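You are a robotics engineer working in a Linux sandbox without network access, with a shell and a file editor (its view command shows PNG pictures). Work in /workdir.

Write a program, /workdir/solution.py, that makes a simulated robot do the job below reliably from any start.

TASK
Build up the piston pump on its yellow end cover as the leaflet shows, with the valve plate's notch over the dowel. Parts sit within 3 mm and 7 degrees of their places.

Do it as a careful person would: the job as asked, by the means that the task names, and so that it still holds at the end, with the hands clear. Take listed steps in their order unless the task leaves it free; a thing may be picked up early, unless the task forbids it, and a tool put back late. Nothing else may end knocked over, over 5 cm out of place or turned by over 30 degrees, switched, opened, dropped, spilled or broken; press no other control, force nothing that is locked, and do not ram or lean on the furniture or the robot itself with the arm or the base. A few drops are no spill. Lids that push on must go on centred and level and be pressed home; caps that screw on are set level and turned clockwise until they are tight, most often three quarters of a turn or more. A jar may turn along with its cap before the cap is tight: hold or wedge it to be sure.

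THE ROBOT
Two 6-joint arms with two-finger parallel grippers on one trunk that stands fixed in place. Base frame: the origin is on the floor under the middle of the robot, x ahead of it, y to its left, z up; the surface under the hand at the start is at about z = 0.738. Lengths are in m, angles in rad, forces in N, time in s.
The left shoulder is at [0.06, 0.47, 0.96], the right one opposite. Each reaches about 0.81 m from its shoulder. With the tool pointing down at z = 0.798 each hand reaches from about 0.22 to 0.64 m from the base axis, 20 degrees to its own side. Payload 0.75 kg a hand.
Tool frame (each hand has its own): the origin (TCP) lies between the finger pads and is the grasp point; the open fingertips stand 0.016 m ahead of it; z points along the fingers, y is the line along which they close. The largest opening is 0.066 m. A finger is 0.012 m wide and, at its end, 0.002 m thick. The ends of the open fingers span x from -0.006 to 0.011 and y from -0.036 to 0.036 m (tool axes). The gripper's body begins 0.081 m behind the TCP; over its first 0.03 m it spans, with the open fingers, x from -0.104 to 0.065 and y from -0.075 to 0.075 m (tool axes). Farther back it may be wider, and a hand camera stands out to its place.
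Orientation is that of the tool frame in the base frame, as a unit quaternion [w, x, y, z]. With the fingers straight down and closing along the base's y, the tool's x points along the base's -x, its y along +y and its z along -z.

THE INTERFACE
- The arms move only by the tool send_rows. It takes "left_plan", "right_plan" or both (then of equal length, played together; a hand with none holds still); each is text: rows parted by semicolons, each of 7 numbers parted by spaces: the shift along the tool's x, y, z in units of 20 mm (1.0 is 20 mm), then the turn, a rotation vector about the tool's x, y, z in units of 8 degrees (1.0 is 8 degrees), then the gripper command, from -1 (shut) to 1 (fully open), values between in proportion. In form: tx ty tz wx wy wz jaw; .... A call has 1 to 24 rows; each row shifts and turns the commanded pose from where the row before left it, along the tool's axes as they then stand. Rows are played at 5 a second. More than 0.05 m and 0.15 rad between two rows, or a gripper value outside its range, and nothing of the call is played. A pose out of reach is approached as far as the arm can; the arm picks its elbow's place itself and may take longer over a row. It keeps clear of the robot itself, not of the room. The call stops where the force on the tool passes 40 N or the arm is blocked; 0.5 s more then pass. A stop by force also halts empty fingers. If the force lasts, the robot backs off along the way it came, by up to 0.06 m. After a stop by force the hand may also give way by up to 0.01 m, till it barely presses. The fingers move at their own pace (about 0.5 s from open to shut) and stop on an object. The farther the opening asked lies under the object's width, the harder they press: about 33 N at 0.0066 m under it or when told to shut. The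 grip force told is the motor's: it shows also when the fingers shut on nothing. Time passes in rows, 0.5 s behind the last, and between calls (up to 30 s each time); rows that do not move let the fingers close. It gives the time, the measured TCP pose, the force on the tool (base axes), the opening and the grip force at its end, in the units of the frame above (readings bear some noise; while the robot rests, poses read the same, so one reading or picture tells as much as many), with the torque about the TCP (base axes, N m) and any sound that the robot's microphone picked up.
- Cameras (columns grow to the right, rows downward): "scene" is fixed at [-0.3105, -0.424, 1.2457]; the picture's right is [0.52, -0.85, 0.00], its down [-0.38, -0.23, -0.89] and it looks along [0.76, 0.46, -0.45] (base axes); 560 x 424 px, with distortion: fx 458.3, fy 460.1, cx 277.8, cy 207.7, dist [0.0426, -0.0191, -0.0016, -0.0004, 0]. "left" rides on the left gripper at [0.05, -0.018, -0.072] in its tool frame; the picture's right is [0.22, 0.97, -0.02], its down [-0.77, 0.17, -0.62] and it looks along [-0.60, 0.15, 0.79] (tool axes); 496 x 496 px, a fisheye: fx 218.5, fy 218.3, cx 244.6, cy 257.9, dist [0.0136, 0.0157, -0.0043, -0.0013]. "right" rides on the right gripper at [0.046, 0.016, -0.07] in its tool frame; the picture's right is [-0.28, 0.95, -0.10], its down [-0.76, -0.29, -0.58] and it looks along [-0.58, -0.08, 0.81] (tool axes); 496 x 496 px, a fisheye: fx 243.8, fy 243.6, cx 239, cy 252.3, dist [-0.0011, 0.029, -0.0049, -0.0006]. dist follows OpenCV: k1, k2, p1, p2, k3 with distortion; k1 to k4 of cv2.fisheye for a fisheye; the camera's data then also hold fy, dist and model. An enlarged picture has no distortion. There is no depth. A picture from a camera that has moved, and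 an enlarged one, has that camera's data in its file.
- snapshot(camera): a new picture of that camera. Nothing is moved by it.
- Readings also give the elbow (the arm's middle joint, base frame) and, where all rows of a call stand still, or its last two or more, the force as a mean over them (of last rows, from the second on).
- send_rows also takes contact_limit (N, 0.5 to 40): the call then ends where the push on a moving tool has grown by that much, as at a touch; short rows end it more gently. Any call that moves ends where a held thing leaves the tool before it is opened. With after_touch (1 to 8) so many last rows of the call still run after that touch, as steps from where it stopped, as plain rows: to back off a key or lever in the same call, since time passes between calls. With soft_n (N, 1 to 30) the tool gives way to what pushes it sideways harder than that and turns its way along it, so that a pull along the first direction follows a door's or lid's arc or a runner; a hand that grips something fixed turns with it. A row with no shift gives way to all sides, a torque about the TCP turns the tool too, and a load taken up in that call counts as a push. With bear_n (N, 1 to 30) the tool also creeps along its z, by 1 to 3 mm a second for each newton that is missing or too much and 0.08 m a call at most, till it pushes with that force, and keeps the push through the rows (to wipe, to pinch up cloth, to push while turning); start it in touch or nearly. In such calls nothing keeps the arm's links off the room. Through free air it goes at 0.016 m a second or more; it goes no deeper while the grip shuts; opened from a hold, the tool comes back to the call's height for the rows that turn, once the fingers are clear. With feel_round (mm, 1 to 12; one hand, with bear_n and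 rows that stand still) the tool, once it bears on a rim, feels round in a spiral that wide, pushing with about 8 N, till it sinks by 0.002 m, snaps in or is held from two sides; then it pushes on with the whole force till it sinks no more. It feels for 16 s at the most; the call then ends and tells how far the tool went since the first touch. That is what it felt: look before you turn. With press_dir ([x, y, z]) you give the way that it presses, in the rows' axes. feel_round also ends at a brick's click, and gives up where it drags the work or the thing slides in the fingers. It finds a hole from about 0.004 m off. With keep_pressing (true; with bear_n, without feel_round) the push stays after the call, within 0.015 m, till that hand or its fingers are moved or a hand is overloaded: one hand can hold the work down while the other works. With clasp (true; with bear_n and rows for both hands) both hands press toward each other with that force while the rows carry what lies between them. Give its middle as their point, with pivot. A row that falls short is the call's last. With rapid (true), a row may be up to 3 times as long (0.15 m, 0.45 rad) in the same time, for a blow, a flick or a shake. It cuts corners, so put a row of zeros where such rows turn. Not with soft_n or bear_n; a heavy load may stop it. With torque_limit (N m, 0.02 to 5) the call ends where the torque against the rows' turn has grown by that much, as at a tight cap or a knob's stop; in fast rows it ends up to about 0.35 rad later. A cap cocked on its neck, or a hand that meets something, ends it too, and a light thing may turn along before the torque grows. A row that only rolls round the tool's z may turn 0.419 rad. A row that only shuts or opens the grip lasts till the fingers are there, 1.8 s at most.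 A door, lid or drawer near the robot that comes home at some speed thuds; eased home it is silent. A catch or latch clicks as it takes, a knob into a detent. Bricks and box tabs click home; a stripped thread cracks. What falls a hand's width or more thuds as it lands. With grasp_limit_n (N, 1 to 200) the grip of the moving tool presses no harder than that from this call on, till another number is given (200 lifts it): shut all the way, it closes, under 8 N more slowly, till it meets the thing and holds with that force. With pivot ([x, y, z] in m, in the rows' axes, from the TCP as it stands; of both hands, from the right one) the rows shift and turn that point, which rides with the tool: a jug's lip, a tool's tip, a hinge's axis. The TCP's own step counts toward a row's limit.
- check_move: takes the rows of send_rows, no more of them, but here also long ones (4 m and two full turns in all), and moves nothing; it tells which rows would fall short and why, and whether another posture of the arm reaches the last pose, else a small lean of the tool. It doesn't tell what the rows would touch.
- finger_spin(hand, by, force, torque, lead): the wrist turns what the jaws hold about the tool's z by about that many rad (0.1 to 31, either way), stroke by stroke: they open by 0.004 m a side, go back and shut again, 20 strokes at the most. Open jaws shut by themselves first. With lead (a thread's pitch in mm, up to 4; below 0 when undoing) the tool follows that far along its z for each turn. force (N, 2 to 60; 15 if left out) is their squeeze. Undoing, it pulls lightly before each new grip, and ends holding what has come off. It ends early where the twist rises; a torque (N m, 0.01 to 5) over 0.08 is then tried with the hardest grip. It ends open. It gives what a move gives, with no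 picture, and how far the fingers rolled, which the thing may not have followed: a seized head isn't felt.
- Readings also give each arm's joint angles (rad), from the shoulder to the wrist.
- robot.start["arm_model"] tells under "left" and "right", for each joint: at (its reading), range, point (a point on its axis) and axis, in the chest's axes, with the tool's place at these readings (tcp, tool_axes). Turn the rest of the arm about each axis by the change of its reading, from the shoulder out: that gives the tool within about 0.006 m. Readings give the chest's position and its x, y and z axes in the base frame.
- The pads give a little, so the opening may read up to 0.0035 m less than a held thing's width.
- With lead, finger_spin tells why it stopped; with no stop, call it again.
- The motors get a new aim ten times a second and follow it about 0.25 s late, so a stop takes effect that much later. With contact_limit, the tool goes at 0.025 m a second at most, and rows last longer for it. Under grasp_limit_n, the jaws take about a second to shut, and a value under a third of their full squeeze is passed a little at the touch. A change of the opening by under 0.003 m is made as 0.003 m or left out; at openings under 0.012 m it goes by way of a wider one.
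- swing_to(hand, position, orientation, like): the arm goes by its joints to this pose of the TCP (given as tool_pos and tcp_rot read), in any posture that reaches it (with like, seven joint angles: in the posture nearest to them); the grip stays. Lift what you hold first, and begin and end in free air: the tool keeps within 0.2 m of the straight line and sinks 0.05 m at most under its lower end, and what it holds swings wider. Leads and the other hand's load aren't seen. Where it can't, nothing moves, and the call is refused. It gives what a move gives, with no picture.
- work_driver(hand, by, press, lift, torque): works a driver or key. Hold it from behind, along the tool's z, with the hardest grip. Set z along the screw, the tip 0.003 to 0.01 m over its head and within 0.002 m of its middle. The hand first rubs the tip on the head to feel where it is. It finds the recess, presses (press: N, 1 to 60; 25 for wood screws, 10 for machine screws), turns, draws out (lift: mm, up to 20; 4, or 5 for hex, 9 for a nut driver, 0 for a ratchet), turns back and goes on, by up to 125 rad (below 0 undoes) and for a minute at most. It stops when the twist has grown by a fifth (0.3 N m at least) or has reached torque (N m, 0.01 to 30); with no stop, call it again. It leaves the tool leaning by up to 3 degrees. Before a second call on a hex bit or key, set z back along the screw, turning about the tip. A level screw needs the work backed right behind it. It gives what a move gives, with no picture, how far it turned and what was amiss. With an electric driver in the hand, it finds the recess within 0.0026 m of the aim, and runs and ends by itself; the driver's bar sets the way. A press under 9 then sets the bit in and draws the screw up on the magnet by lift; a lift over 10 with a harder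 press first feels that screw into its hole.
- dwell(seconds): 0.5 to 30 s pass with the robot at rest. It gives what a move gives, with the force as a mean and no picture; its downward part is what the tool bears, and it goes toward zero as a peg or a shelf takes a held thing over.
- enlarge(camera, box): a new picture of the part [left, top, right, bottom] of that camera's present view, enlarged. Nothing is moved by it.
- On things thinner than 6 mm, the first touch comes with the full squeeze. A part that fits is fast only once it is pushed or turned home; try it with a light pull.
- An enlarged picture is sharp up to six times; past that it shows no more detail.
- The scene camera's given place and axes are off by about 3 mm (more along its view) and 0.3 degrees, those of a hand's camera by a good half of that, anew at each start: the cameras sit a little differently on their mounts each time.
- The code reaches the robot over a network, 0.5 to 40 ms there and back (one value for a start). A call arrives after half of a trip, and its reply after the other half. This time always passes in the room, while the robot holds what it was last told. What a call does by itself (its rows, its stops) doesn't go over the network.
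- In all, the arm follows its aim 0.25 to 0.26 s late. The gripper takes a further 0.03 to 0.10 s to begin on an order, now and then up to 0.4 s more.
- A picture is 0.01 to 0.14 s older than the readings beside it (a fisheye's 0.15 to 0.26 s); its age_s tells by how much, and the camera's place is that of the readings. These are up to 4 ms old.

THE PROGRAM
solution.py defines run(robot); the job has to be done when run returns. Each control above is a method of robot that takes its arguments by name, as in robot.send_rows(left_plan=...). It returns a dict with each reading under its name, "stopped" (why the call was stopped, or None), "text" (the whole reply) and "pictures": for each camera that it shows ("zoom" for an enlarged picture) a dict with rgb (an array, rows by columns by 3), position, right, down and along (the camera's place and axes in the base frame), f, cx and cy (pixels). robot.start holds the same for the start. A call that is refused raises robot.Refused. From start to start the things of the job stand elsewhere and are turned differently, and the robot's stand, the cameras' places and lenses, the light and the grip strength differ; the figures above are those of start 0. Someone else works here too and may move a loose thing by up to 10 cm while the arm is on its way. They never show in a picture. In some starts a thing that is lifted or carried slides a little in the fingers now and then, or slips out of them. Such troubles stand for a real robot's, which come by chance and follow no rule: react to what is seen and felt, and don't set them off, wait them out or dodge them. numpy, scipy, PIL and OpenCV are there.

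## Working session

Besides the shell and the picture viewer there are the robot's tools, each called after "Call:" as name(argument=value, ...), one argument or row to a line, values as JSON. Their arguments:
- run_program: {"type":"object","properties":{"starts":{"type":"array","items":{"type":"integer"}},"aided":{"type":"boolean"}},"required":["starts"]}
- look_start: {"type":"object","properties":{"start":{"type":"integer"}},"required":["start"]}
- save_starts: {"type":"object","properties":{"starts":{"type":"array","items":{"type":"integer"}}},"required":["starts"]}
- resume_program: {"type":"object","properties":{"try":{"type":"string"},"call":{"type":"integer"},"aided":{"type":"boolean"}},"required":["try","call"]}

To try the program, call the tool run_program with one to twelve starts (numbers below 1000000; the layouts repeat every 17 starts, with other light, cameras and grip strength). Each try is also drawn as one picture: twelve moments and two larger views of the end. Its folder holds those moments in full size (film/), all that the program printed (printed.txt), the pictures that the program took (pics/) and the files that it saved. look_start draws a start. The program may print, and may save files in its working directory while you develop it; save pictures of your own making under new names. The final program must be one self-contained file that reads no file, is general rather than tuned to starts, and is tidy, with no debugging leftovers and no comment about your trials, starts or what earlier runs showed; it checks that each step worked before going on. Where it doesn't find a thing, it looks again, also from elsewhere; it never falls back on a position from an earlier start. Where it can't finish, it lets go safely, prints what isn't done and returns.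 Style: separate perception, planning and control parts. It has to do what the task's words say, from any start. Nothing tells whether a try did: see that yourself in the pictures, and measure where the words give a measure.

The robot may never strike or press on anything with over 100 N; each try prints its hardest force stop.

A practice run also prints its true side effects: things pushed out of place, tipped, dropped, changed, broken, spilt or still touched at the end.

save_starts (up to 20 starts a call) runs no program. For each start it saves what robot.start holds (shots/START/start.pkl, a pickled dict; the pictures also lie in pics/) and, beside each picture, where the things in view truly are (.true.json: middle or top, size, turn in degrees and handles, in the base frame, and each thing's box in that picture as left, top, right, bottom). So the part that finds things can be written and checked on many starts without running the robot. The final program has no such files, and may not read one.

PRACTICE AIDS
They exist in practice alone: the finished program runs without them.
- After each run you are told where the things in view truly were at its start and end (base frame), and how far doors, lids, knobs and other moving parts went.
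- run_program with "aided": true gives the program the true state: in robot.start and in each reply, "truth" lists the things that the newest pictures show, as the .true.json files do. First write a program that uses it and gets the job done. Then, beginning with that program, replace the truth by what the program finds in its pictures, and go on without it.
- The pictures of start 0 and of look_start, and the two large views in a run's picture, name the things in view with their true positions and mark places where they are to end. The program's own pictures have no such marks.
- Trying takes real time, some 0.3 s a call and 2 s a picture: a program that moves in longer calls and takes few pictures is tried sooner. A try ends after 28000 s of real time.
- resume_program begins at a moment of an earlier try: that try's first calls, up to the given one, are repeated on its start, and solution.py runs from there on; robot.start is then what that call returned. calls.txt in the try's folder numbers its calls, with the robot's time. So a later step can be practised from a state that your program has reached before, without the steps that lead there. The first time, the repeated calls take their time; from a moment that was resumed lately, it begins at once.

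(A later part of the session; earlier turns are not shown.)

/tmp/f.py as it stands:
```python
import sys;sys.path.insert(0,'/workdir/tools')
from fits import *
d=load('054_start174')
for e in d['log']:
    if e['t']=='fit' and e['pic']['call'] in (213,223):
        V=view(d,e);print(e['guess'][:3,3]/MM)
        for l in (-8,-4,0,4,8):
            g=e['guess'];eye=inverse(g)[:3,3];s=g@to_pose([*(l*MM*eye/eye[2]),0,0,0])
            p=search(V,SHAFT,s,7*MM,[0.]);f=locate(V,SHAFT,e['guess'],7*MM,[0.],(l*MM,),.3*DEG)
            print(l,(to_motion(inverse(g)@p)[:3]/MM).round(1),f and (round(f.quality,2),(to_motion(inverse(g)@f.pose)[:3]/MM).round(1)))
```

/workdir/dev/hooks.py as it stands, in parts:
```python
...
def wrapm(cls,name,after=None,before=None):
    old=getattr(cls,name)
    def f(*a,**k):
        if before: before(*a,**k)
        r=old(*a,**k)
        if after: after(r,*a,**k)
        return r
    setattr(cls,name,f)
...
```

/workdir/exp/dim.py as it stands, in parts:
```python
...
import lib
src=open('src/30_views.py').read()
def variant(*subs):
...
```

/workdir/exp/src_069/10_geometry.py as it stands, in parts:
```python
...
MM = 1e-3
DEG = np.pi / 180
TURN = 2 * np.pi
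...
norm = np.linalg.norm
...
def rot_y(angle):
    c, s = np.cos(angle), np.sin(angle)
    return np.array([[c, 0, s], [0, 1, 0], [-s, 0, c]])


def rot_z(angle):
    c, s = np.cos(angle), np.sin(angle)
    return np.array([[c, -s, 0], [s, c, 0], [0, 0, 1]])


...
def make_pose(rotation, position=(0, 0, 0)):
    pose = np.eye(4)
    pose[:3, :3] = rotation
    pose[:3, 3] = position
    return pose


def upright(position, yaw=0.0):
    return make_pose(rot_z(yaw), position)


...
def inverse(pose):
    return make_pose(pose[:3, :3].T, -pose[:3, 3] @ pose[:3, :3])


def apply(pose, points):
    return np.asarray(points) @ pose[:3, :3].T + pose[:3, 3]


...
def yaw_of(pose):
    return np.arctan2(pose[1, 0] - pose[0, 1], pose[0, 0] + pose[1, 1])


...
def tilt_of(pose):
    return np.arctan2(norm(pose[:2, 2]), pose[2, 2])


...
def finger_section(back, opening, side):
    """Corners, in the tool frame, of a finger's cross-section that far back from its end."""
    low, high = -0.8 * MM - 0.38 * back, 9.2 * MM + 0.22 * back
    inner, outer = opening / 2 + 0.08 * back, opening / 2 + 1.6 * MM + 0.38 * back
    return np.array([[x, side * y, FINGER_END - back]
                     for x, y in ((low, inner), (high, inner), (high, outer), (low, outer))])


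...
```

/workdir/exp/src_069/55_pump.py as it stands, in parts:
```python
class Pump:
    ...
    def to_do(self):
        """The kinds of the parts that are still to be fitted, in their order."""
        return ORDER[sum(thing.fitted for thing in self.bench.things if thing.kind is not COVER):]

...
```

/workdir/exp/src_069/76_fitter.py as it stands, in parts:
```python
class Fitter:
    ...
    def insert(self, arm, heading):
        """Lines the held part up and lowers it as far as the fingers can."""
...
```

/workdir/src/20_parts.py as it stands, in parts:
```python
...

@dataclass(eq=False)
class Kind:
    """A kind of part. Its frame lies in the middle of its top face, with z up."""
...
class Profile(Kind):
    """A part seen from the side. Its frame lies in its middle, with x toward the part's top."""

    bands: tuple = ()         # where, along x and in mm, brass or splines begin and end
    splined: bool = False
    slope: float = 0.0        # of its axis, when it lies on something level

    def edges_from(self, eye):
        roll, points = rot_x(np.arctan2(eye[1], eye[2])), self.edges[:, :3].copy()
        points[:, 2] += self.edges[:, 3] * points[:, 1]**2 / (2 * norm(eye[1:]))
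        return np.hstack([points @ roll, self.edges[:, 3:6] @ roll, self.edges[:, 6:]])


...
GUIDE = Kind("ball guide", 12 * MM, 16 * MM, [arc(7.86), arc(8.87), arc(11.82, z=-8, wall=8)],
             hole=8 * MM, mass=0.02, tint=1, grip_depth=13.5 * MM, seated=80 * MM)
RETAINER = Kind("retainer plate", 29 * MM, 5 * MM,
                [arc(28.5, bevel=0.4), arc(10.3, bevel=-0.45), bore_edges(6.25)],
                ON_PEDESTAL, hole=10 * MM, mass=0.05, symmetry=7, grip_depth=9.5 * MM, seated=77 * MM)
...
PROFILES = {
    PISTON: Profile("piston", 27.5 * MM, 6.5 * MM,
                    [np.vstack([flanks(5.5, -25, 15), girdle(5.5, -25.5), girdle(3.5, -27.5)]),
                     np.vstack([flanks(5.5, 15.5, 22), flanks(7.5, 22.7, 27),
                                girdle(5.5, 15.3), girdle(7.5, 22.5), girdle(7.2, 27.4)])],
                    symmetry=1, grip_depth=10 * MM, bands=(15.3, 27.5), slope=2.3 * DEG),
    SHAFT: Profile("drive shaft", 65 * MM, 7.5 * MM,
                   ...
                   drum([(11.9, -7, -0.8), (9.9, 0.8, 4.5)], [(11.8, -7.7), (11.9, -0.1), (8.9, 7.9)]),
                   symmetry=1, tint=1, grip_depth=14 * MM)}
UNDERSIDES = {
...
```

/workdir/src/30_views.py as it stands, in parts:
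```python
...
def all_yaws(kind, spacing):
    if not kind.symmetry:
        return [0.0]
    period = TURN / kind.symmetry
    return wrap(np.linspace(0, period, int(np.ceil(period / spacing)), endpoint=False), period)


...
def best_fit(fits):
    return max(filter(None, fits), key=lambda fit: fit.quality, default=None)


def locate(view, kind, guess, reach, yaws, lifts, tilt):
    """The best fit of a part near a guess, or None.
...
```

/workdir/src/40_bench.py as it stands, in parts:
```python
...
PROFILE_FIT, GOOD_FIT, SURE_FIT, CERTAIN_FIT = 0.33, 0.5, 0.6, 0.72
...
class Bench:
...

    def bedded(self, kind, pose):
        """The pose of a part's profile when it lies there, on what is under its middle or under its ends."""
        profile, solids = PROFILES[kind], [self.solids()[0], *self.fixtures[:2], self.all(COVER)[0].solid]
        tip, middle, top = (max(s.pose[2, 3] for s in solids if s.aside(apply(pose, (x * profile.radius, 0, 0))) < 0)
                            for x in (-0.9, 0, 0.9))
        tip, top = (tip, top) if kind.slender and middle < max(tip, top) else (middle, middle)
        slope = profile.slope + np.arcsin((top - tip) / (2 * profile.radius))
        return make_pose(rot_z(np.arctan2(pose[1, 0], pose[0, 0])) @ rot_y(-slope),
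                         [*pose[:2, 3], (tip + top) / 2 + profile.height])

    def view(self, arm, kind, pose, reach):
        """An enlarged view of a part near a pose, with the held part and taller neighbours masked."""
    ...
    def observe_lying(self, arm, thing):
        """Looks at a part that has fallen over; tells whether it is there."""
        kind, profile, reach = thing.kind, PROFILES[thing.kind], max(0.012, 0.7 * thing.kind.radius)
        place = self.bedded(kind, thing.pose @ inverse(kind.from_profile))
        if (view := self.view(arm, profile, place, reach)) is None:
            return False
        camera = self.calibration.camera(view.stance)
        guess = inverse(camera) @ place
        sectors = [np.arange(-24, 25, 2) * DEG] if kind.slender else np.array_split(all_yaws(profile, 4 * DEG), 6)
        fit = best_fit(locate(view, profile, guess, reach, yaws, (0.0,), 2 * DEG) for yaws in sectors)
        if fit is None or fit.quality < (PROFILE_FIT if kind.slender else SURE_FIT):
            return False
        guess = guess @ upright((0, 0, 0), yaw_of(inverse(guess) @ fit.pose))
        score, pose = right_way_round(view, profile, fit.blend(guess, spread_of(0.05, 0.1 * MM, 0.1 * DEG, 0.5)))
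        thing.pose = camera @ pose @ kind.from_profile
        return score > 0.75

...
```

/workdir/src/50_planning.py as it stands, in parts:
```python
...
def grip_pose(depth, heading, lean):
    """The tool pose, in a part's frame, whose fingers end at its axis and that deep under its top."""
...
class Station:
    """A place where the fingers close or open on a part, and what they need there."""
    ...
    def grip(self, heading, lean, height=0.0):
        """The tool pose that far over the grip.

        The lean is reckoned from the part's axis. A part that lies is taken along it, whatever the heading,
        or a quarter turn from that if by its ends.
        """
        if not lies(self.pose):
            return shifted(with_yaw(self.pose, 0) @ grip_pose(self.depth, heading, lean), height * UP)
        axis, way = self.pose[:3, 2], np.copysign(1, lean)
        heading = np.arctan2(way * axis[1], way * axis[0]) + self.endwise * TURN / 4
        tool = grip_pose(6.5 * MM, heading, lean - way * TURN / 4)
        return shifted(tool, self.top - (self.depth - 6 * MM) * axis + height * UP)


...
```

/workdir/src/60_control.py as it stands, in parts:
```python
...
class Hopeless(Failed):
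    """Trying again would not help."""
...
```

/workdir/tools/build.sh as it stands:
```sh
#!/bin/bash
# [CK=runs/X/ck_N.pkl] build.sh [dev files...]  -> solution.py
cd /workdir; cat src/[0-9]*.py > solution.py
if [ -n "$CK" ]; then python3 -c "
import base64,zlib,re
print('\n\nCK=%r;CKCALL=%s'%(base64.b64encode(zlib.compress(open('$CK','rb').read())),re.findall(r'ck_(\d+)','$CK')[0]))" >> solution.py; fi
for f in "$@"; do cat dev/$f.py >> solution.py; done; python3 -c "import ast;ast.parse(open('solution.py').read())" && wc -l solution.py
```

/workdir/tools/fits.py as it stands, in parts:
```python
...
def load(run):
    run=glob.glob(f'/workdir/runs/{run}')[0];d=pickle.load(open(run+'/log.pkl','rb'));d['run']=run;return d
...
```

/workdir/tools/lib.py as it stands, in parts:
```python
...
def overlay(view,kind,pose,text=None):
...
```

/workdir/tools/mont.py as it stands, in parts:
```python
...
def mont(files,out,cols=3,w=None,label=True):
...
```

View /workdir/v/a.png

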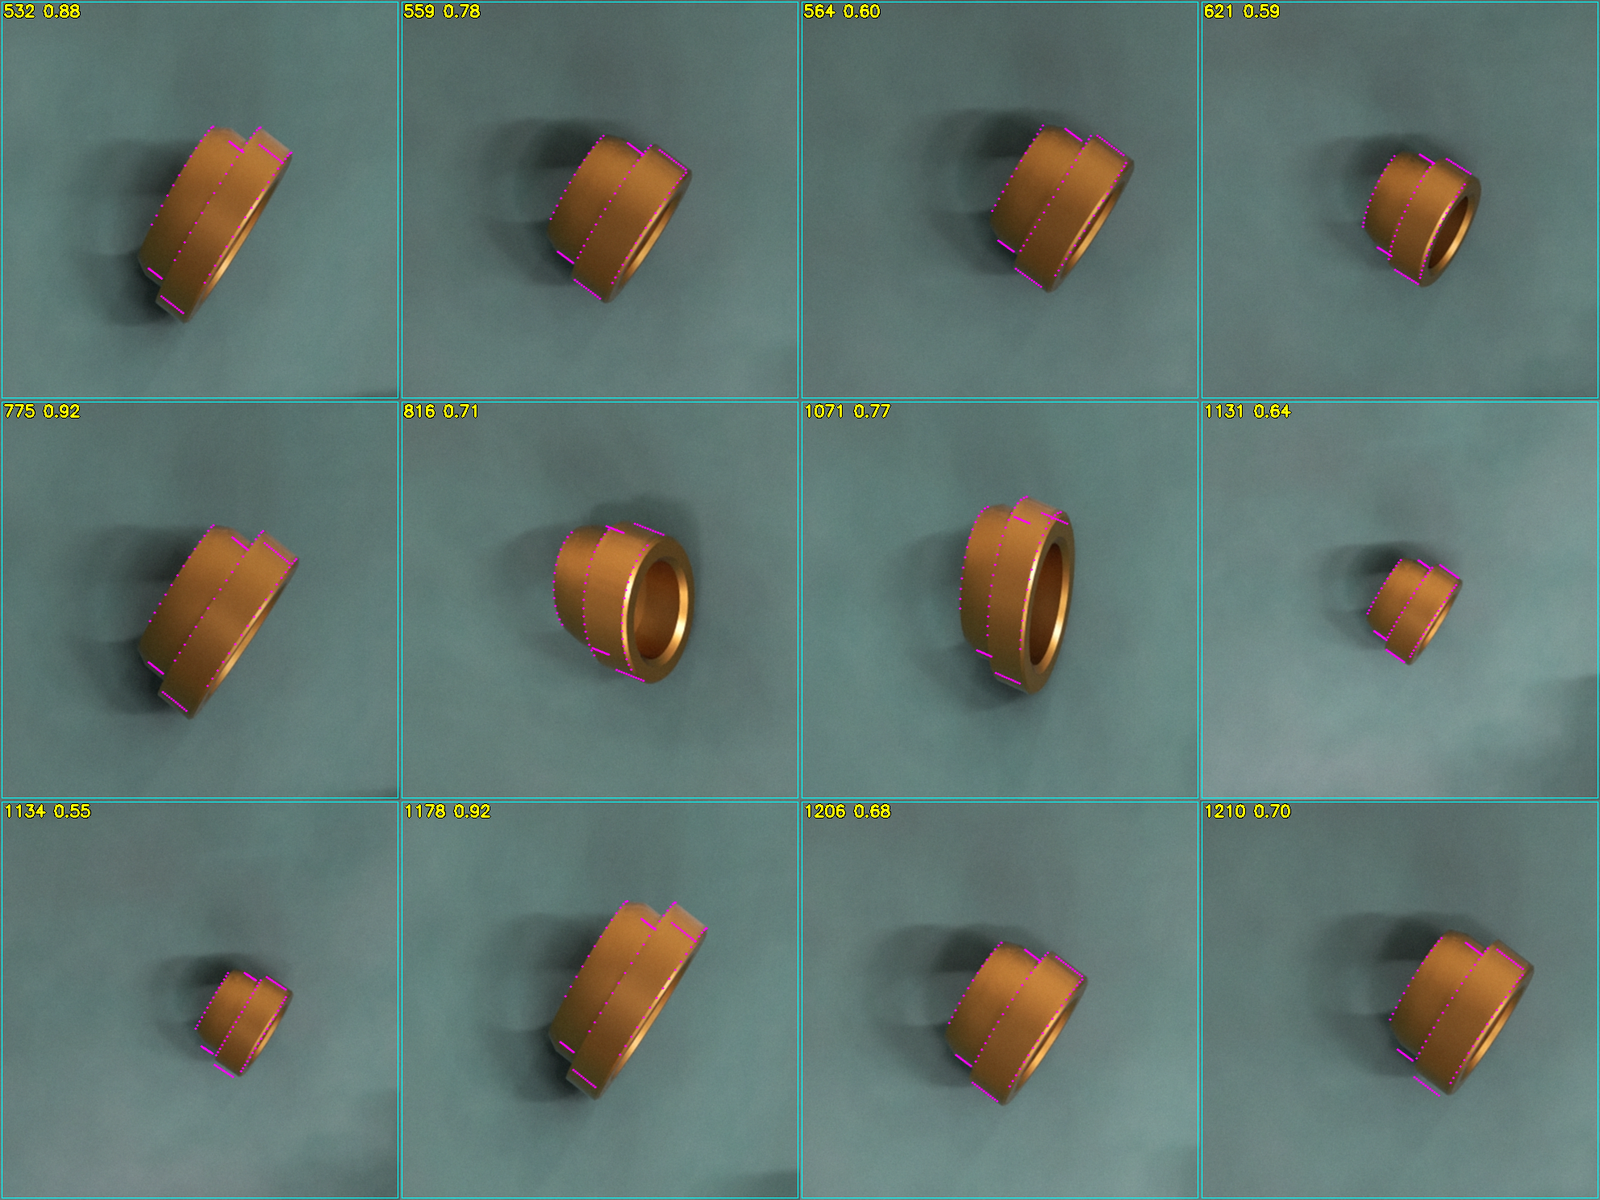

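```bash
cd /workdir && cat src/60_control.py | sed -n 1,347p
```

```text
# ------------------------------------------------------------------------------------------------
# Control
# ------------------------------------------------------------------------------------------------

class Failed(Exception):
    """A step did not work."""


class Hopeless(Failed):
    """Trying again would not help."""


TROUBLES = (Failed, np.linalg.LinAlgError, cv2.error)


def read_tool(reply, hand):
    w, x, y, z = reply[hand + "_tcp_rot"]
    return make_pose(Rotation.from_quat([x, y, z, w]).as_matrix(), reply[hand + "_tool_pos"])


class Slack:
    """Learns how far each joint's aim has to lead it.

    The lead is a slow drift, a sag under weight, friction against the way it goes, and an
    offset that comes anew whenever the robot is asked for another orientation.
    """

    FRICTION = np.array([4.5, 13, 7, 1.5, 1.5, 1.5]) * 1e-3
    OFFSET = np.array([2, 3, 4.5, 5, 5, 5]) * 1e-3
    NOISE = np.array([0.9, 2, 1.6, 1.5, 1.5, 1.5]) * 1e-3
    BLOCKED = 0.07    # a joint that lags by more has met something

    def __init__(self):
        self.terms = np.outer(self.FRICTION, [0, 0, 1, 0])
        self.covariance = np.array([np.diag([0.01, 0.004, 0.3 * f, 0])**2 for f in self.FRICTION])

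    def lead(self, torques, ways):
        return self.terms[:, 0] + self.terms[:, 1] * torques + self.terms[:, 2] * ways + self.terms[:, 3]

    def renew_offset(self):
        self.terms[:, 3] = self.covariance[:, 3] = self.covariance[:, :, 3] = 0
        self.covariance[:, 3, 3] = self.OFFSET**2

    def learn(self, leads, torques, ways, travel):
        if abs(leads - self.lead(torques, ways)).max() > self.BLOCKED:
            return
        for joint, (terms, covariance) in enumerate(zip(self.terms, self.covariance)):
            covariance[0, 0] += 0.004**2 * travel
            covariance[3, 3] += (0.5 * self.NOISE[joint])**2
            features = np.array([1, torques[joint], ways[joint], 1])
            surprise = leads[joint] - terms @ features
            if ways[joint]:
                gain = covariance @ features / (features @ covariance @ features + self.NOISE[joint]**2)
                terms += gain * surprise
                covariance -= np.outer(gain, features @ covariance)
                terms[2] = max(terms[2], 0.2 * self.FRICTION[joint])
            else:
                terms[3] += surprise - np.clip(surprise, -terms[2], terms[2])


class Arm:
    """Moves one arm to true poses, works its gripper and takes its pictures."""

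    ROW_SHIFT, ROW_TURN = 0.04, 0.13
    LEAST_MOVE = 0.0007
    IDLE_COST = np.array([150, 400, 200])
    STIFFNESS = np.array([210, 210, 200, 65, 70, 20])
    PRESS_GAIN = 550
    PRECISION = spread_of(0.25 * MM, 1.0 * MM, 0.7 * DEG, 1.0 * DEG)

    def __init__(self, robot, hand, calibration):
        self.robot, self.hand, self.calibration = robot, hand, calibration
        self.chain = CHAINS[hand]
        self.slack = Slack()
        self.jaw = 1.0
        self.held = None    # the thing in the fingers
        self.hold = None    # its pose in the tool frame
        self.lens = Lens(robot.start["pictures"][hand])
        self.partner = None
        self.forget_aim(robot.start)

    @property
    def load(self):
        return self.held.kind.mass if self.held else 0.0

    @property
    def stance(self):
        return Stance(self.hand, self.joints, self.load)

    @property
    def tool(self):
        return self.calibration.tool(self.stance)

    @property
    def camera(self):
        return self.calibration.camera(self.stance)

    @property
    def foot(self):
        """The middle of the held part's lower end, in the tool frame."""
        return apply(self.hold, -self.held.kind.height * UP)

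    @property
    def grips(self):
        """Whether the fingers stand as far apart as the held part is wide."""
        return -5.5 * MM < self.opening - self.held.width < 1.5 * MM

    def _read(self, reply):
        """Takes the joint angles that agree best with all of the rounded readings."""
        joints = np.delete(np.array(reply[self.hand + "_joint angles"], float), 2)
        back = inverse(self.chain.forward(joints))
        weights = np.array([10, 10, 10, 1, 1, 1])
        rows = np.vstack([adjoint(back) @ self.chain.screws(joints) * weights[:, None], np.eye(6)])
        wanted = np.append(to_motion(back @ read_tool(reply, self.hand)) * weights, np.zeros(6))
        self.joints = joints + np.linalg.lstsq(rows, wanted, rcond=None)[0]
        self.opening = reply[self.hand + "_width"]
        self.upward_force = reply[self.hand + "_ft_force"][2]

    def _call(self, control, **arguments):
        try:
            return getattr(self.robot, control)(**arguments)
        except self.robot.Refused as refusal:
            raise Failed(str(refusal)) from refusal

    def _rows(self, start, end, jaw):
        motion = to_motion(inverse(self.chain.forward(start)) @ self.chain.forward(end))
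        if norm(motion[:3]) > 0.049 or norm(motion[3:]) > 0.148:
            middle = (start + end) / 2
            return self._rows(start, middle, jaw) + self._rows(middle, end, jaw)
        return [" ".join(f"{v:.6f}" for v in (*motion[:3] / 0.02, *motion[3:] / (8 * DEG), jaw))]

    def _send(self, aims, jaws=None):
        """Plays one row for each set of joint aims."""
        rows = []
        for aim, jaw in zip(aims, [self.jaw] * len(aims) if jaws is None else jaws):
            aim = np.clip(self.aim + wrap(aim - self.aim), Chain.LOWER, Chain.UPPER)
            rows += self._rows(self.aim, aim, jaw)
            self.aim, self.jaw = aim, jaw
        for first in range(0, len(rows), 24):
            reply = self._call("send_rows", **{self.hand + "_plan": "; ".join(rows[first:first + 24])})
            self._read(reply)
            if reply["stopped"] or "out of reach" in reply["text"]:
                for arm in (self, self.partner) if reply["stopped"] else (self,):
                    arm.forget_aim(reply)
                raise Failed(reply["stopped"] or "the arm cannot go there")

    def forget_aim(self, reply):
        """Notes that the aim is about where the arm is, as at the start and after a call that was cut short."""
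        self._read(reply)
        self.aim, self.aim_known = self.joints, False

    def _restate_aim(self):
        """Gives the aim as a pose, as rows can only shift it."""
        pose = self.chain.forward(self.aim)
        x, y, z, w = Rotation.from_matrix(pose[:3, :3]).as_quat().tolist()
        self._read(self._call("swing_to", hand=self.hand, position=pose[:3, 3].tolist(), orientation=[w, x, y, z],
                              like=np.insert(self.aim, 2, 0.0).tolist()))
        self.aim_known = True

    def _lead(self, joints, ways):
        return self.slack.lead(self.chain.weight_torques(joints, self.load), ways)

    def _push_torques(self, joints, force):
        return self.chain.weight_torques(joints, force / 9.81) - self.chain.weight_torques(joints, 0)

    def _drive(self, aims, ways, free=True):
        """Plays the aims and, in free air, learns from where the joints end."""
        before = self.joints
        self._send(aims)
        if free and self.aim_known:
            self.slack.learn(self.aim - self.joints, self.chain.weight_torques(self.joints, self.load),
                             ways * (abs(self.joints - before) > self.LEAST_MOVE), norm(self.joints - before))

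    def _joints_for(self, tool):
        return self.calibration.joints(self.hand, tool, self.load)

    def follow(self, poses, speed=1.0):
        """Moves through the poses, starting and ending gently."""
        steps = [to_motion(inverse(a) @ b) for a, b in zip(poses, poses[1:])]
        rows = np.cumsum([0] + [max(norm(s[:3]) / self.ROW_SHIFT, norm(s[3:]) / self.ROW_TURN)
                                for s in steps]) / speed
        count = int(rows[-1]) + 3
        pace = np.minimum(np.minimum(np.arange(count), np.arange(count)[::-1]) + 1, 3)
        marks = np.append(0, np.cumsum(pace)) * rows[-1] / pace.sum()
        knots = np.unwrap([self._joints_for(tool) for tool in poses], axis=0)
        path = np.column_stack([np.interp(marks, rows, column) for column in knots.T])
        change = np.diff(path, axis=0)
        ways = np.sign(change) * (abs(change) > self.LEAST_MOVE)
        self.slack.renew_offset()
        self._drive([joints + self._lead(joints, way) for joints, way in zip(path[1:], ways)], ways[-1])
        if not self.aim_known:
            self._restate_aim()

    def bear(self, poses, force):
        """Plays one row for each pose while the hand presses down with about that force."""
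        aims = []
        for joints in map(self._joints_for, poses):
            torques = self._push_torques(joints, force)
            aims.append(joints + torques / self.STIFFNESS + self._lead(joints, np.clip(torques, -1, 1)))
        self._send(aims)

    def _best_shift(self, goal, point):
        """The shift of the aim that brings the point (in the tool frame) nearest to the goal.

        While one of the first three joints is held by friction, the wrist alone answers a shift,
        and tips the tool. Returns the shift, the way each joint goes, and the motion left over.
        """
        tool = self.tool
        wrist = apply(tool, -Chain.HAND * UP)
        screws = adjoint(upright(-wrist)) @ self.chain.screws(self._joints_for(tool))
        axes, carry = screws[3:, :3], screws[:3, :3]
        sliding = np.vstack([carry, np.zeros((3, 3))]) / self.PRECISION[:, None]
        stuck = np.vstack([skew(apply(tool, point) - wrist) @ axes, -axes]) / self.PRECISION[:, None]
        wanted = np.append(-self.miss(goal, point), to_motion(goal @ inverse(tool))[3:]) / self.PRECISION
        low, high = ((self.joints + self._lead(self.joints, way) - self.aim)[:3] for way in (-1, 1))
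        options = []
        for ways in map(np.array, itertools.product((-1, 0, 1), repeat=3)):
            change = np.where(ways > 0, high, low) * abs(ways)
            effect = np.vstack([np.where(ways, sliding, stuck), np.diag(np.where(ways, 1, self.IDLE_COST))])
            change += np.linalg.lstsq(effect, np.append(wanted - stuck @ change, np.zeros(3)), rcond=None)[0]
            idle = np.clip(change, low, high)
            left = wanted - sliding @ (change - idle) - stuck @ idle
            doubt = 0.2 * (sliding - stuck) * idle**2 / (high - low)
            moves = np.append(change - idle, -np.linalg.solve(screws[3:, 3:], axes @ change))
            options.append((left @ left + (doubt**2).sum(), carry @ change, np.sign(moves), left * self.PRECISION))
        return min(options, key=lambda option: option[0])[1:]

    def step(self, goal, point, free=True, push=0.0):
        """One short move toward a pose, keeping up a downward push; the aim is turned only if need be."""
        if norm(self.miss(goal, point)[:2]) > 0.025:
            raise Failed("the arm does not follow")
        shift, ways, left = self._best_shift(goal, point)
        count = int(norm(self.miss(goal, point)) / (4 * MM if free else 2 * MM)) + 1
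        shares = np.append(np.arange(1, count + 1) / count, 1)
        if norm(left[3:]) < 1.3 * DEG and abs(left[2]) < 2.5 * MM:
            aims = [self.chain.solve(shifted(self.chain.forward(self.aim), share * shift)) for share in shares]
        else:
            change = wrap(self._joints_for(goal) - self.joints)
            ways = np.sign(change)
            self.slack.renew_offset()
            lead = self._lead(self.joints, ways) + self._push_torques(self.joints, push) / self.STIFFNESS
            aims = [self.joints + share * change + lead for share in shares]
        self._drive(aims, ways, free)

    def placing(self, pose, heading, symmetry):
        """The tool pose that gives the held part a pose, with a heading near the given one."""
        turn = wrap(heading - heading_of(inverse(with_yaw(pose, 0)) @ pose @ inverse(self.hold)))
        if symmetry:
            turn -= wrap(turn, TURN / symmetry)
        return pose @ upright((0, 0, 0), turn) @ inverse(self.hold)

    def miss(self, goal, point):
        return apply(self.tool, point) - apply(goal, point)

    def approach(self, goal, point, tolerance):
        """Comes down onto a pose in free air, and again from higher while the point ends too far aside."""
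        for rise in np.array([0, 14, 14, 14, 14, 14]) * MM:
            if rise:
                self.step(shifted(goal, rise * UP), point)
            for height in np.array([36, 24, 14, 9, 5.5, 3, 1, 0]) * MM:
                if self.miss(goal, point)[2] > height + 0.7 * MM:
                    self.step(shifted(goal, height * UP), point)
                *aside, above = self.miss(goal, point)
                if above < 1.7 * MM and norm(aside) < tolerance:
                    return
                if above > height + 0.011:
                    raise Failed("something is in the way")
            tolerance *= 1.1

    def lower(self, goal, point, stride, force=6.0):
        """Goes down until the point is at the goal or something bears that force; returns the height left."""
        stalls, unloaded = 0, self.upward_force
        while (left := self.miss(goal, point)[2]) > 0.8 * MM:
            push = self.upward_force - unloaded
            if stalls > 5 or push > force + (0 if stalls > 1 else 8):
                break
            drop = min(stride, 0.6 * left + 1.2 * MM, left + 0.3 * MM) + min(stalls, 2) * 1.5 * MM
            self.step(shifted(goal, (left - drop) * UP), point, False, max(push - 1, 0))
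            stalls = stalls + 1 if left - self.miss(goal, point)[2] < 0.6 * MM else 0
        return left

    def press(self, goal, point, limit):
        """Pushes down, harder while the point lags, up to a force or until it slides off; returns the height left."""
        force, trim, aside = 0.0, np.zeros(2), np.zeros(2)
        while (left := self.miss(goal, point)[2]) > 0 and force < limit and norm(aside) < 6 * MM:
            height = max(left - 5 * MM, -2.5 * MM)
            self.bear([shifted(goal, [*trim, height])], force)
            *aside, above = self.miss(goal, point)
            force = max(force + self.PRESS_GAIN * (above - height), 0)
            trim = 0.8 * trim - 0.7 * (aside - np.clip(aside, -0.8 * MM, 0.8 * MM))
        self.bear([self.tool] * 2, 0.0)
        return left

    def shove(self, goal, point):
        """Pushes sideways toward a pose, a little harder for as long as the point lags."""
        beyond = np.zeros(3)
        for _ in range(6):
            lag = -self.miss(goal, point) * [1, 1, 0]
            if norm(lag) < 0.9 * MM:
                break
            beyond += 0.7 * lag
            self.step(shifted(goal, beyond), point, free=False)

    def lift(self, height, point, gentle=0.0):
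        """Goes straight up, in short corrected steps over the first, gentle part of the way."""
        start = self.tool
        for rise in np.linspace(0, gentle, int(gentle / 0.011) + 2)[1:] if gentle else []:
            self.step(shifted(start, rise * UP), point, free=False)
        if height > gentle + 2 * MM:
            self.follow(straight(self.tool, shifted(start, height * UP)), 0.4)

    def settle(self):
        """Waits until the arm has stopped creeping."""
        for _ in range(4):
            before = self.tool
            self._send([self.aim])
            if norm(self.tool[:3, 3] - before[:3, 3]) < 0.35 * MM:
                return

    def set_opening(self, opening, rows=1):
        """Opens or closes the fingers over that many rows and waits for them."""
        jaw = float(np.clip(2 * opening / FULL_OPENING - 1, -1, 1))
        if abs(jaw - self.jaw) > 0.01:
            now = np.clip(2 * self.opening / FULL_OPENING - 1, -1, 1)
            jaws = [*np.linspace(now, jaw, rows + 1)[1:], jaw]
            self._send([self.aim] * len(jaws), jaws)

    def _view(self, picture, plane):
        tool = camera_pose(picture) @ inverse(self.calibration.nominal_mounts[self.hand])
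        stance = Stance(self.hand, self.chain.solve(tool), self.load)
        return View(picture, stance, self.calibration.mount(self.hand), self.opening,
                    inverse(self.calibration.camera(stance)) @ plane)

    def snapshot(self):
        picture = self._call("snapshot", camera=self.hand)["pictures"][self.hand]
        return self._view(picture, upright(self.calibration.table * UP))

    def zoom(self, pose, radius, depth):
        """An enlarged view of a disc and that depth under it; None if it is out of the picture."""
        local = inverse(self.camera) @ pose
        if local[2, 3] < np.cos(Lens.FIELD) * norm(local[:3, 3]):
            return None
        box = self.lens.box_round(apply(local, cylinder_points(radius, depth)))
        picture = self._call("enlarge", camera=self.hand, box=box)["pictures"]["zoom"]
        return self._view(picture, pose @ upright(-depth * UP))
```

```bash
cd /workdir && cp -r src exp/src_073 && python3 - <<'EOF'
from tools.sub import sub
sub('20_parts.py','''    slope: float = 0.0        # of its axis, when it lies on something level''','''    slopes: tuple = (0.0,)    # of its axis, in each way that it can lie on something level''')
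sub('20_parts.py','''bands=(15.3, 27.5), slope=2.3 * DEG),''','''bands=(15.3, 27.5), slopes=(2.3 * DEG,)),''')
sub('20_parts.py','''symmetry=1, tint=1, grip_depth=14 * MM)}''','''symmetry=1, tint=1, grip_depth=14 * MM, slopes=(0.0, -21 * DEG))}''')
sub('40_bench.py','''    def bedded(self, kind, pose):
        """The pose of a part's profile when it lies there, on what is under its middle or under its ends."""''','''    def bedded(self, kind, pose, way=0):
        """The pose of a part's profile when it lies there that way, on what is under its middle or its ends."""''')
sub('40_bench.py','slope = profile.slope + np','slope = profile.slopes[way] + np')
sub('40_bench.py','''        guess = inverse(camera) @ place
        sectors = [np.arange(-24, 25, 2) * DEG] if kind.slender else np.array_split(all_yaws(profile, 4 * DEG), 6)
        fit = best_fit(locate(view, profile, guess, reach, yaws, (0.0,), 2 * DEG) for yaws in sectors)
        if fit is None or fit.quality < (PROFILE_FIT if kind.slender else SURE_FIT):
            return False
        guess = guess @ upright((0, 0, 0), yaw_of(inverse(guess) @ fit.pose))
''','''        guesses = [inverse(camera) @ self.bedded(kind, place @ upright((0, 0, 0), turn), way)
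                   for turn in ([0.0] if kind.slender else all_yaws(profile, 41 * DEG))
                   for way in range(len(profile.slopes))]
        starts = {locate(view, profile, guess, reach, np.arange(-24, 25, 2) * DEG, (0.0,), 2 * DEG): guess
                  for guess in guesses}
        fit = best_fit(starts)
        if fit is None or fit.quality < (PROFILE_FIT if kind.slender else SURE_FIT):
            return False
        guess = starts[fit] @ upright((0, 0, 0), yaw_of(inverse(starts[fit]) @ fit.pose))
''')
sub('30_views.py','''@dataclass
class Fit:''','''@dataclass(eq=False)
class Fit:''')
sub('50_planning.py','''        tool = grip_pose(6.5 * MM, heading, lean - way * TURN / 4)''','''        tool = grip_pose(6.5 * MM, heading, lean - way * (TURN / 4 if self.endwise else tilt_of(self.pose)))''')
EOF
cat > tools/tune6.py <<'EOF'
import sys;sys.path.insert(0,'/workdir/tools')
from fits import *
from multiprocessing import Pool
d=load(sys.argv[1])
P=PROFILES[GUIDE]
E={}
for e in d['log']:
    if e['t']=='fit' and e['kind']=='ball guide_P':
        c=e['pic']['call']
        if c not in E or (e['q'] or 0)>(E[c]['q'] or 0): E[c]=e
E={c:e for c,e in E.items() if (e['q'] or 0)>float(sys.argv[2])}
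print(len(E))
def one(c):
    e=E[c];v=view(d,e);p=(e['cam']@e['guess'])[:3,3]
    f=best_fit(locate(v,P,inverse(e['cam'])@make_pose(rot_z(y)@rot_y(-s),p),.012,np.arange(-24,25,2)*DEG,(0.,),2*DEG) for y in all_yaws(P,41*DEG) for s in P.slopes)
    W=e['cam']@f.pose
    return f.quality,c,p,np.arcsin(W[2,0])/DEG,overlay(v,P,f.pose,'%d %.2f'%(c,f.quality))
t=time.time()
with Pool(2) as p: R=p.map(one,list(E))
print((time.time()-t)*2/len(R))
R.sort(key=lambda r:-r[0])
T=eval(sys.argv[3])
print('true',[(round(r[0],2),round(r[2][2],3)) for r in R if norm(r[2][:2]-T)<.02])
F=[r for r in R if norm(r[2][:2]-T)>=.02]
print('false',[round(r[0],2) for r in F[:20]])
mont([r[4] for r in F][:12],'/workdir/v/a.png',4,330)
EOF
python3 tools/tune6.py 073_start260 .27 '[.552,.132]'; cat tools/turn.py tools/why2.py
```

```text
166
1.2134993334850632
true [(np.float64(0.9), np.float64(0.754)), (np.float64(0.89), np.float64(0.754)), (np.float64(0.86), np.float64(0.754)), (np.float64(0.85), np.float64(0.754)), (np.float64(0.77), np.float64(0.754)), (np.float64(0.71), np.float64(0.754)), (np.float64(0.7), np.float64(0.754)), (np.float64(0.68), np.float64(0.754)), (np.float64(0.67), np.float64(0.754)), (np.float64(0.62), np.float64(0.754)), (np.float64(0.62), np.float64(0.754)), (np.float64(0.61), np.float64(0.754)), (np.float64(0.61), np.float64(0.754)), (np.float64(0.6), np.float64(0.754)), (np.float64(0.6), np.float64(0.754)), (np.float64(0.59), np.float64(0.754)), (np.float64(0.58), np.float64(0.754)), (np.float64(0.58), np.float64(0.754)), (np.float64(0.58), np.float64(0.754)), (np.float64(0.57), np.float64(0.754)), (np.float64(0.44), np.float64(0.754)), (np.float64(0.33), np.float64(0.754)), (np.float64(0.31), np.float64(0.754))]
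false [np.float64(0.53), np.float64(0.51), np.float64(0.5), np.float64(0.48), np.float64(0.47), np.float64(0.46), np.float64(0.45), np.float64(0.44), np.float64(0.44), np.float64(0.44), np.float64(0.44), np.float64(0.42), np.float64(0.42), np.float64(0.42), np.float64(0.42), np.float64(0.4), np.float64(0.4), np.float64(0.4), np.float64(0.4), np.float64(0.39)]
from tools.ck import *
import re
rng=np.random.default_rng(int(sys.argv[1]))
runs=sorted(glob.glob('runs/06[56]_*'))
def at(run,kind):
    c=[l.split()[0] for l in open(run+'/trace.txt') if 'CHECKPOINT ck '+kind.name in l]
    return ck(run[5:],int(c[0])) if c else None
for n in range(int(sys.argv[2])):
    kind,mode=[(BARREL,'inv'),(BARREL,'lie'),(GUIDE,'inv'),(GUIDE,'lie'),(SPRING,'lie'),(PISTON,'lie'),(SPRING,'up')][n%7]
    run=runs[rng.integers(len(runs))];j=at(run,kind)
    if not j: continue
    j.planner.stagger=(0,0);b,h=j.bench,j.handler;t=b.all(kind,False)[0];c=b.all(COVER)[0]
    for _ in range(99):
        p=t.top+(c.top-t.top)*rng.uniform(0,1)+rng.normal(0,.05,3)
        if p[0]>.3 and all(o.solid.aside(p)>kind.radius+4*MM for o in b.things if o is not t) and all(abs(f.aside(p))>kind.radius for f in b.fixtures[:2]): break
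    z=max([b.calibration.table]+[f.pose[2,3] for f in b.fixtures[:2] if f.aside(p)<0])
    if mode!='lie': t.pose=upright([*p[:2],z+kind.height]);t.inverted=mode=='inv'
    else: t.pose=b.bedded(kind,upright(p,rng.uniform(0,TURN)))@kind.from_profile
    t.level=None
    def onward(st):
        pl=j.planner.plan(st,j.pump.station(kind),SIDE,kind.symmetry);return pl.cost if pl else np.inf
    out=[];t0=time.process_time()
    for k in range(4):
        if not(lies(t.pose) or t.inverted) and np.isfinite(onward(h.station(t))): out.append('OK');break
        m=h._find_grip(t) and h.next_move(t,j.mover.nearest_arm(t.top).hand,onward);sg=any(j.planner.stagger);j.planner.stagger=(0,0)
        if not m: out.append('NONE %s'%m);break
        pl,there=m;st=h.station(t)
        out.append('%s L%.0f c%.1f o%.1f/%.1f %s %s'%(pl.hand[0]+'E'*int(t.endwise)+'S'*sg,pl.lean/DEG,pl.cost,j.planner.overload(pl.hand,st.grip(pl.pick_heading,pl.lean),kind.mass),j.planner.overload(pl.hand,there.grip(pl.place_heading,pl.lean),kind.mass),'lie' if lies(there.pose) else 'up',there.top[:2]))
        t.pose=there.pose
        if t.inverted: t.pose,t.inverted=t.pose@kind.other_end,False
    print(run[-3:],kind.name[:6],mode,p[:2],*out,'%.0fs'%(time.process_time()-t0),sep=' | ',flush=True)
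from tools.ck import *
for run,c,pose in (('071_start260',378,None),('071_start263',332,(.87,.48))):
    j=ck(run,c);b=j.bench;P=j.planner;P.stagger=(0,0);k=j.pump.to_do()[0];h=j.handler
    p=b.last_seen[k]
    t=Thing(k,upright(p) if pose is None else b.bedded(k,upright(p-np.append(pose,0)*.022,np.arctan2(pose[1],pose[0])))@k.from_profile);b.things.append(t)
    def onward(st):
        pl=P.plan(st,j.pump.station(k),SIDE,k.symmetry);return pl.cost if pl else np.inf
    t0=time.process_time();print(h._find_grip(t),t.endwise,P.stagger/DEG);m=h.next_move(t,'left',onward);print(m and (m[0],m[1].top),time.process_time()-t0)
```

View /workdir/v/a.png

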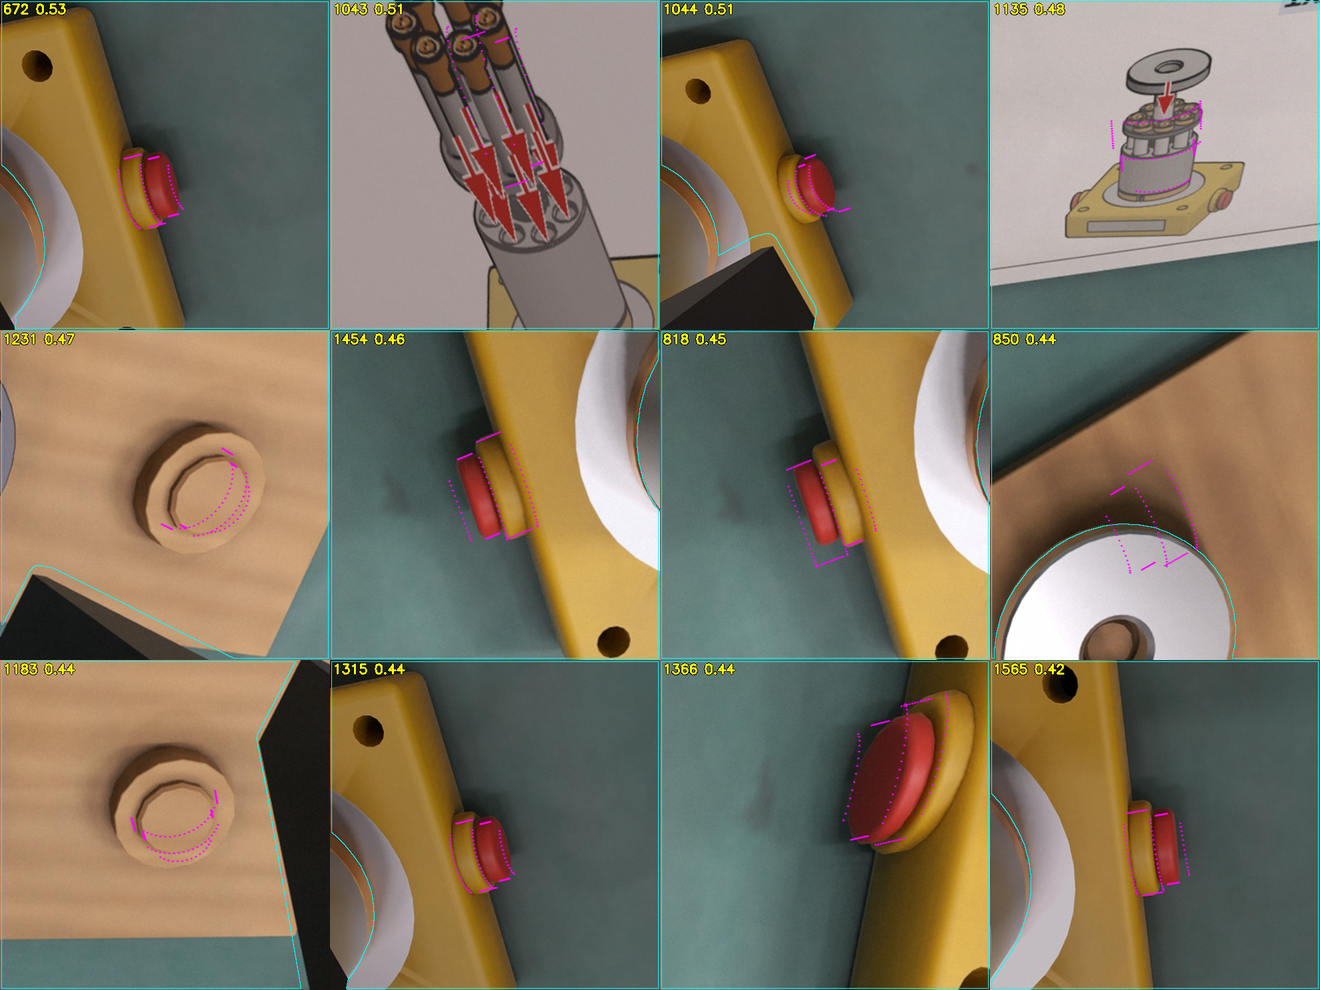

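```bash
cd /workdir && python3 - <<'EOF'
from tools.sub import sub
sub('40_bench.py','''        if fit is None or fit.quality < (PROFILE_FIT if kind.slender else SURE_FIT):
''','''        needed = PROFILE_FIT if kind.slender else GOOD_FIT if thing in self.things else SURE_FIT
        if fit is None or fit.quality < needed:
''')
EOF
sed -e "s/kind,mode=\[.*\]\[n%7\]/kind,mode=[(GUIDE,'tip'),(GUIDE,'tip'),(PISTON,'lie')][n%3]/" -e "s/upright(p,rng.uniform(0,TURN)))@/upright(p,rng.uniform(0,TURN)),int(mode=='tip'))@/" tools/turn.py > tools/turn2.py && timeout 500 python3 -m tools.turn2 1 15
python3 - <<'EOF'
import sys;sys.path.insert(0,'/workdir/tools')
from lib import *
for sl in (0,-21):
    prof=make_pose(rot_y(-sl*DEG),(0,0,.012));pose=prof@GUIDE.from_profile
    st=Station(pose,PROFILES[GUIDE].grip_depth,.031,.02,[])
    for lean in (-35,-46,-51,-63,-80,100,120,140):
        T=st.grip(0,lean*DEG)
        c=np.array([apply(inverse(prof)@T,finger_section(b,.024,1)[:2]) for b in np.arange(0,30,.25)*MM])
        pts=np.concatenate([c[:,0]*s+c[:,1]*(1-s) for s in np.linspace(0,1,40)])
        on=pts[abs(pts[:,2])<.3*MM][:,0]/MM
        print(sl,lean,'covers x %.1f..%.1f'%(on.min(),on.max()),'lowest %.1f'%(apply(T,st.points)[:,2].min()/MM))
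EOF
cat dev/resume.py; grep -n "CHECKPOINT\|TROUBLE" runs/073_start260/trace.txt; head -3 runs/073_start260/calls.txt; sed -n '510,518p' runs/073_start260/calls.txt | cut -c1-100
```

```text
248 | ball g | tip | [0.45 0.19] | OK | 0s
239 | ball g | tip | [0.53 0.08] | OK | 0s
247 | piston | lie | [ 0.36 -0.05] | l L-70 c3.8 o0.0/0.0 up [ 0.33 -0.02] | OK | 1s
247 | ball g | tip | [ 0.34 -0.14] | OK | 1s
237 | piston | lie | [ 0.42 -0.04] | r L-63 c2.0 o0.0/0.0 up [ 0.39 -0.16] | OK | 1s
242 | ball g | tip | [0.61 0.25] | OK | 0s
241 | ball g | tip | [0.48 0.25] | OK | 0s
254 | piston | lie | [ 0.38 -0.06] | r L110 c3.9 o0.0/0.0 lie [ 0.33 -0.09] | r L-63 c2.1 o0.0/0.0 up [ 0.33 -0.12] | OK | 4s
247 | ball g | tip | [0.53 0.05] | OK | 0s
254 | ball g | tip | [0.4  0.07] | OK | 1s
237 | piston | lie | [ 0.47 -0.16] | r L-70 c4.4 o0.0/0.0 up [ 0.39 -0.16] | OK | 1s
251 | ball g | tip | [0.44 0.11] | OK | 1s
231 | ball g | tip | [0.48 0.16] | OK | 0s
241 | piston | lie | [ 0.41 -0.1 ] | r L-57 c1.9 o0.0/0.0 up [ 0.31 -0.12] | OK | 2s
0 -35 covers x -6.5..24.9 lowest -22.7
0 -46 covers x -6.3..15.0 lowest 5.5
0 -51 covers x -7.0..12.3 lowest 5.5
0 -63 covers x -6.9..8.8 lowest 5.5
0 -80 covers x -6.3..7.7 lowest 5.5
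0 100 covers x -7.7..6.3 lowest 5.5
0 120 covers x -9.4..7.1 lowest 5.5
0 140 covers x -19.4..5.6 lowest -9.1
-21 -35 covers x -6.5..29.2 lowest -76.5
-21 -46 covers x -8.1..15.2 lowest -49.3
-21 -51 covers x -8.3..12.0 lowest -36.2
-21 -63 covers x -5.7..9.7 lowest -3.6
-21 -80 covers x -6.7..6.9 lowest 5.5
-21 100 covers x -8.6..5.6 lowest 5.5
-21 120 covers x -10.6..6.7 lowest 5.5
-21 140 covers x -18.3..6.7 lowest 5.5
def _load(robot):
    global ROBOT
    import base64,zlib,io
    ROBOT=robot;job=JOB[0]=_U(io.BytesIO(zlib.decompress(base64.b64decode(CK)))).load();CALL[0]=CKCALL
    for h,a in job.mover.arms.items(): a.partner=job.mover.arms[OTHER[h]];a.__dict__.setdefault('aim_known',False)
    for k,v in dict(ahead=0.,gripping=False,force=6.).items(): job.steady.__dict__.setdefault(k,v)
    job.handler.bad_spots=[];job.planner.stagger=(0.,0.)
    return job
def _run(robot):
    job=_load(robot)
    first=[job._rec]
    def step():
        if first and first.pop(): raise Failed('resumed')
        if job.pump.to_do()[0] is VALVE: job.gather_pistons()
    job.attempt(step)
    for _ in range(globals().get('NPARTS',99)):
        if job.pump.to_do(): job.attempt(job.fit_next)
    job.withdraw()
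1: 378    0/523 TROUBLE resumed
3: 378    0/523 CHECKPOINT rk spring
14: 387  492/539 CHECKPOINT ck spring
129: 485  633/751 CHECKPOINT ck ball guide
161: 514  684/818 TROUBLE let fall
163: 514  684/818 CHECKPOINT rk ball guide
2371:1135 1005/1516 CHECKPOINT ck ball guide
4607:1777 1355/2244 TROUBLE the ball guide cannot be found
1 5.4 s send_rows
2 6.2 s send_rows
3 7.0 s swing_to
510 676.8 s send_rows
511 679.8 s send_rows
512 680.9 s send_rows
513 682.2 s send_rows
514 683.5 s send_rows
515 684.3 s send_rows
516 689.8 s send_rows
517 693.7 s send_rows
518 696.9 s send_rows
```

```bash
cd /workdir && sed -i "s/if mode!='lie': t.pose/if mode not in ('lie','tip'): t.pose/" tools/turn2.py && timeout 500 python3 -m tools.turn2 1 15; cat > dev/x_upto.py <<'EOF'
def _upto(j):
    if j.pump.to_do()[0] is RETAINER: raise Hopeless('enough')
wrapm(Job,'fit_next',before=_upto)
EOF
CK=runs/073_start260/ck_514.pkl tools/build.sh hooks resume x_upto
```

```text
248 | ball g | tip | [0.45 0.19] | l L-80 c2.1 o0.0/0.0 lie [0.26 0.18] | l L-51 c2.2 o0.0/0.0 up [0.25 0.18] | OK | 3s
239 | ball g | tip | [0.54 0.01] | lE L-57 c0.8 o0.0/0.0 lie [0.59 0.17] | l L-51 c2.7 o0.0/0.0 up [0.59 0.16] | OK | 1s
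239 | piston | lie | [ 0.35 -0.1 ] | rE L-70 c5.8 o0.0/0.0 lie [ 0.41 -0.19] | r L-80 c4.5 o0.0/0.0 lie [ 0.41 -0.21] | r L-63 c2.0 o0.0/0.0 up [ 0.39 -0.2 ] | OK | 6s
237 | ball g | tip | [ 0.61 -0.  ] | NONE False | 0s
250 | ball g | tip | [0.31 0.1 ] | l L117 c0.8 o0.0/0.0 lie [0.31 0.13] | l L-51 c2.0 o0.0/0.0 up [0.31 0.12] | OK | 5s
248 | piston | lie | [ 0.38 -0.01] | l L-57 c2.0 o0.0/0.0 up [0.27 0.18] | OK | 1s
240 | ball g | tip | [ 0.4  -0.12] | r L117 c0.6 o0.0/0.0 lie [ 0.37 -0.15] | r L-51 c2.3 o0.0/0.0 up [ 0.37 -0.16] | OK | 4s
249 | ball g | tip | [ 0.38 -0.05] | rE L117 c2.1 o0.0/0.0 lie [ 0.29 -0.03] | l L-51 c2.4 o0.0/0.0 up [ 0.29 -0.04] | OK | 3s
248 | piston | lie | [ 0.38 -0.06] | rE L-63 c5.9 o0.0/0.0 lie [ 0.36 -0.14] | r L-63 c2.1 o0.0/0.0 up [ 0.33 -0.14] | OK | 3s
245 | ball g | tip | [ 0.38 -0.08] | r L123 c1.3 o0.0/0.0 lie [ 0.36 -0.18] | r L-51 c2.2 o0.0/0.0 up [ 0.37 -0.18] | OK | 5s
248 | ball g | tip | [0.5 0.2] | l L90 c3.2 o0.0/0.0 lie [0.26 0.18] | l L-51 c2.2 o0.0/0.0 up [0.25 0.18] | OK | 2s
234 | piston | lie | [ 0.38 -0.12] | r L-51 c3.3 o0.0/0.0 up [ 0.25 -0.12] | OK | 1s
251 | ball g | tip | [0.46 0.12] | l L-80 c1.2 o0.0/0.0 lie [0.29 0.09] | l L-51 c3.2 o0.0/0.0 up [0.29 0.08] | OK | 4s
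250 | ball g | tip | [ 0.53 -0.06] | r L134 c3.3 o0.0/0.0 lie [ 0.27 -0.25] | r L-46 c3.1 o0.0/0.0 up [ 0.27 -0.26] | OK | 2s
2969 solution.py
```

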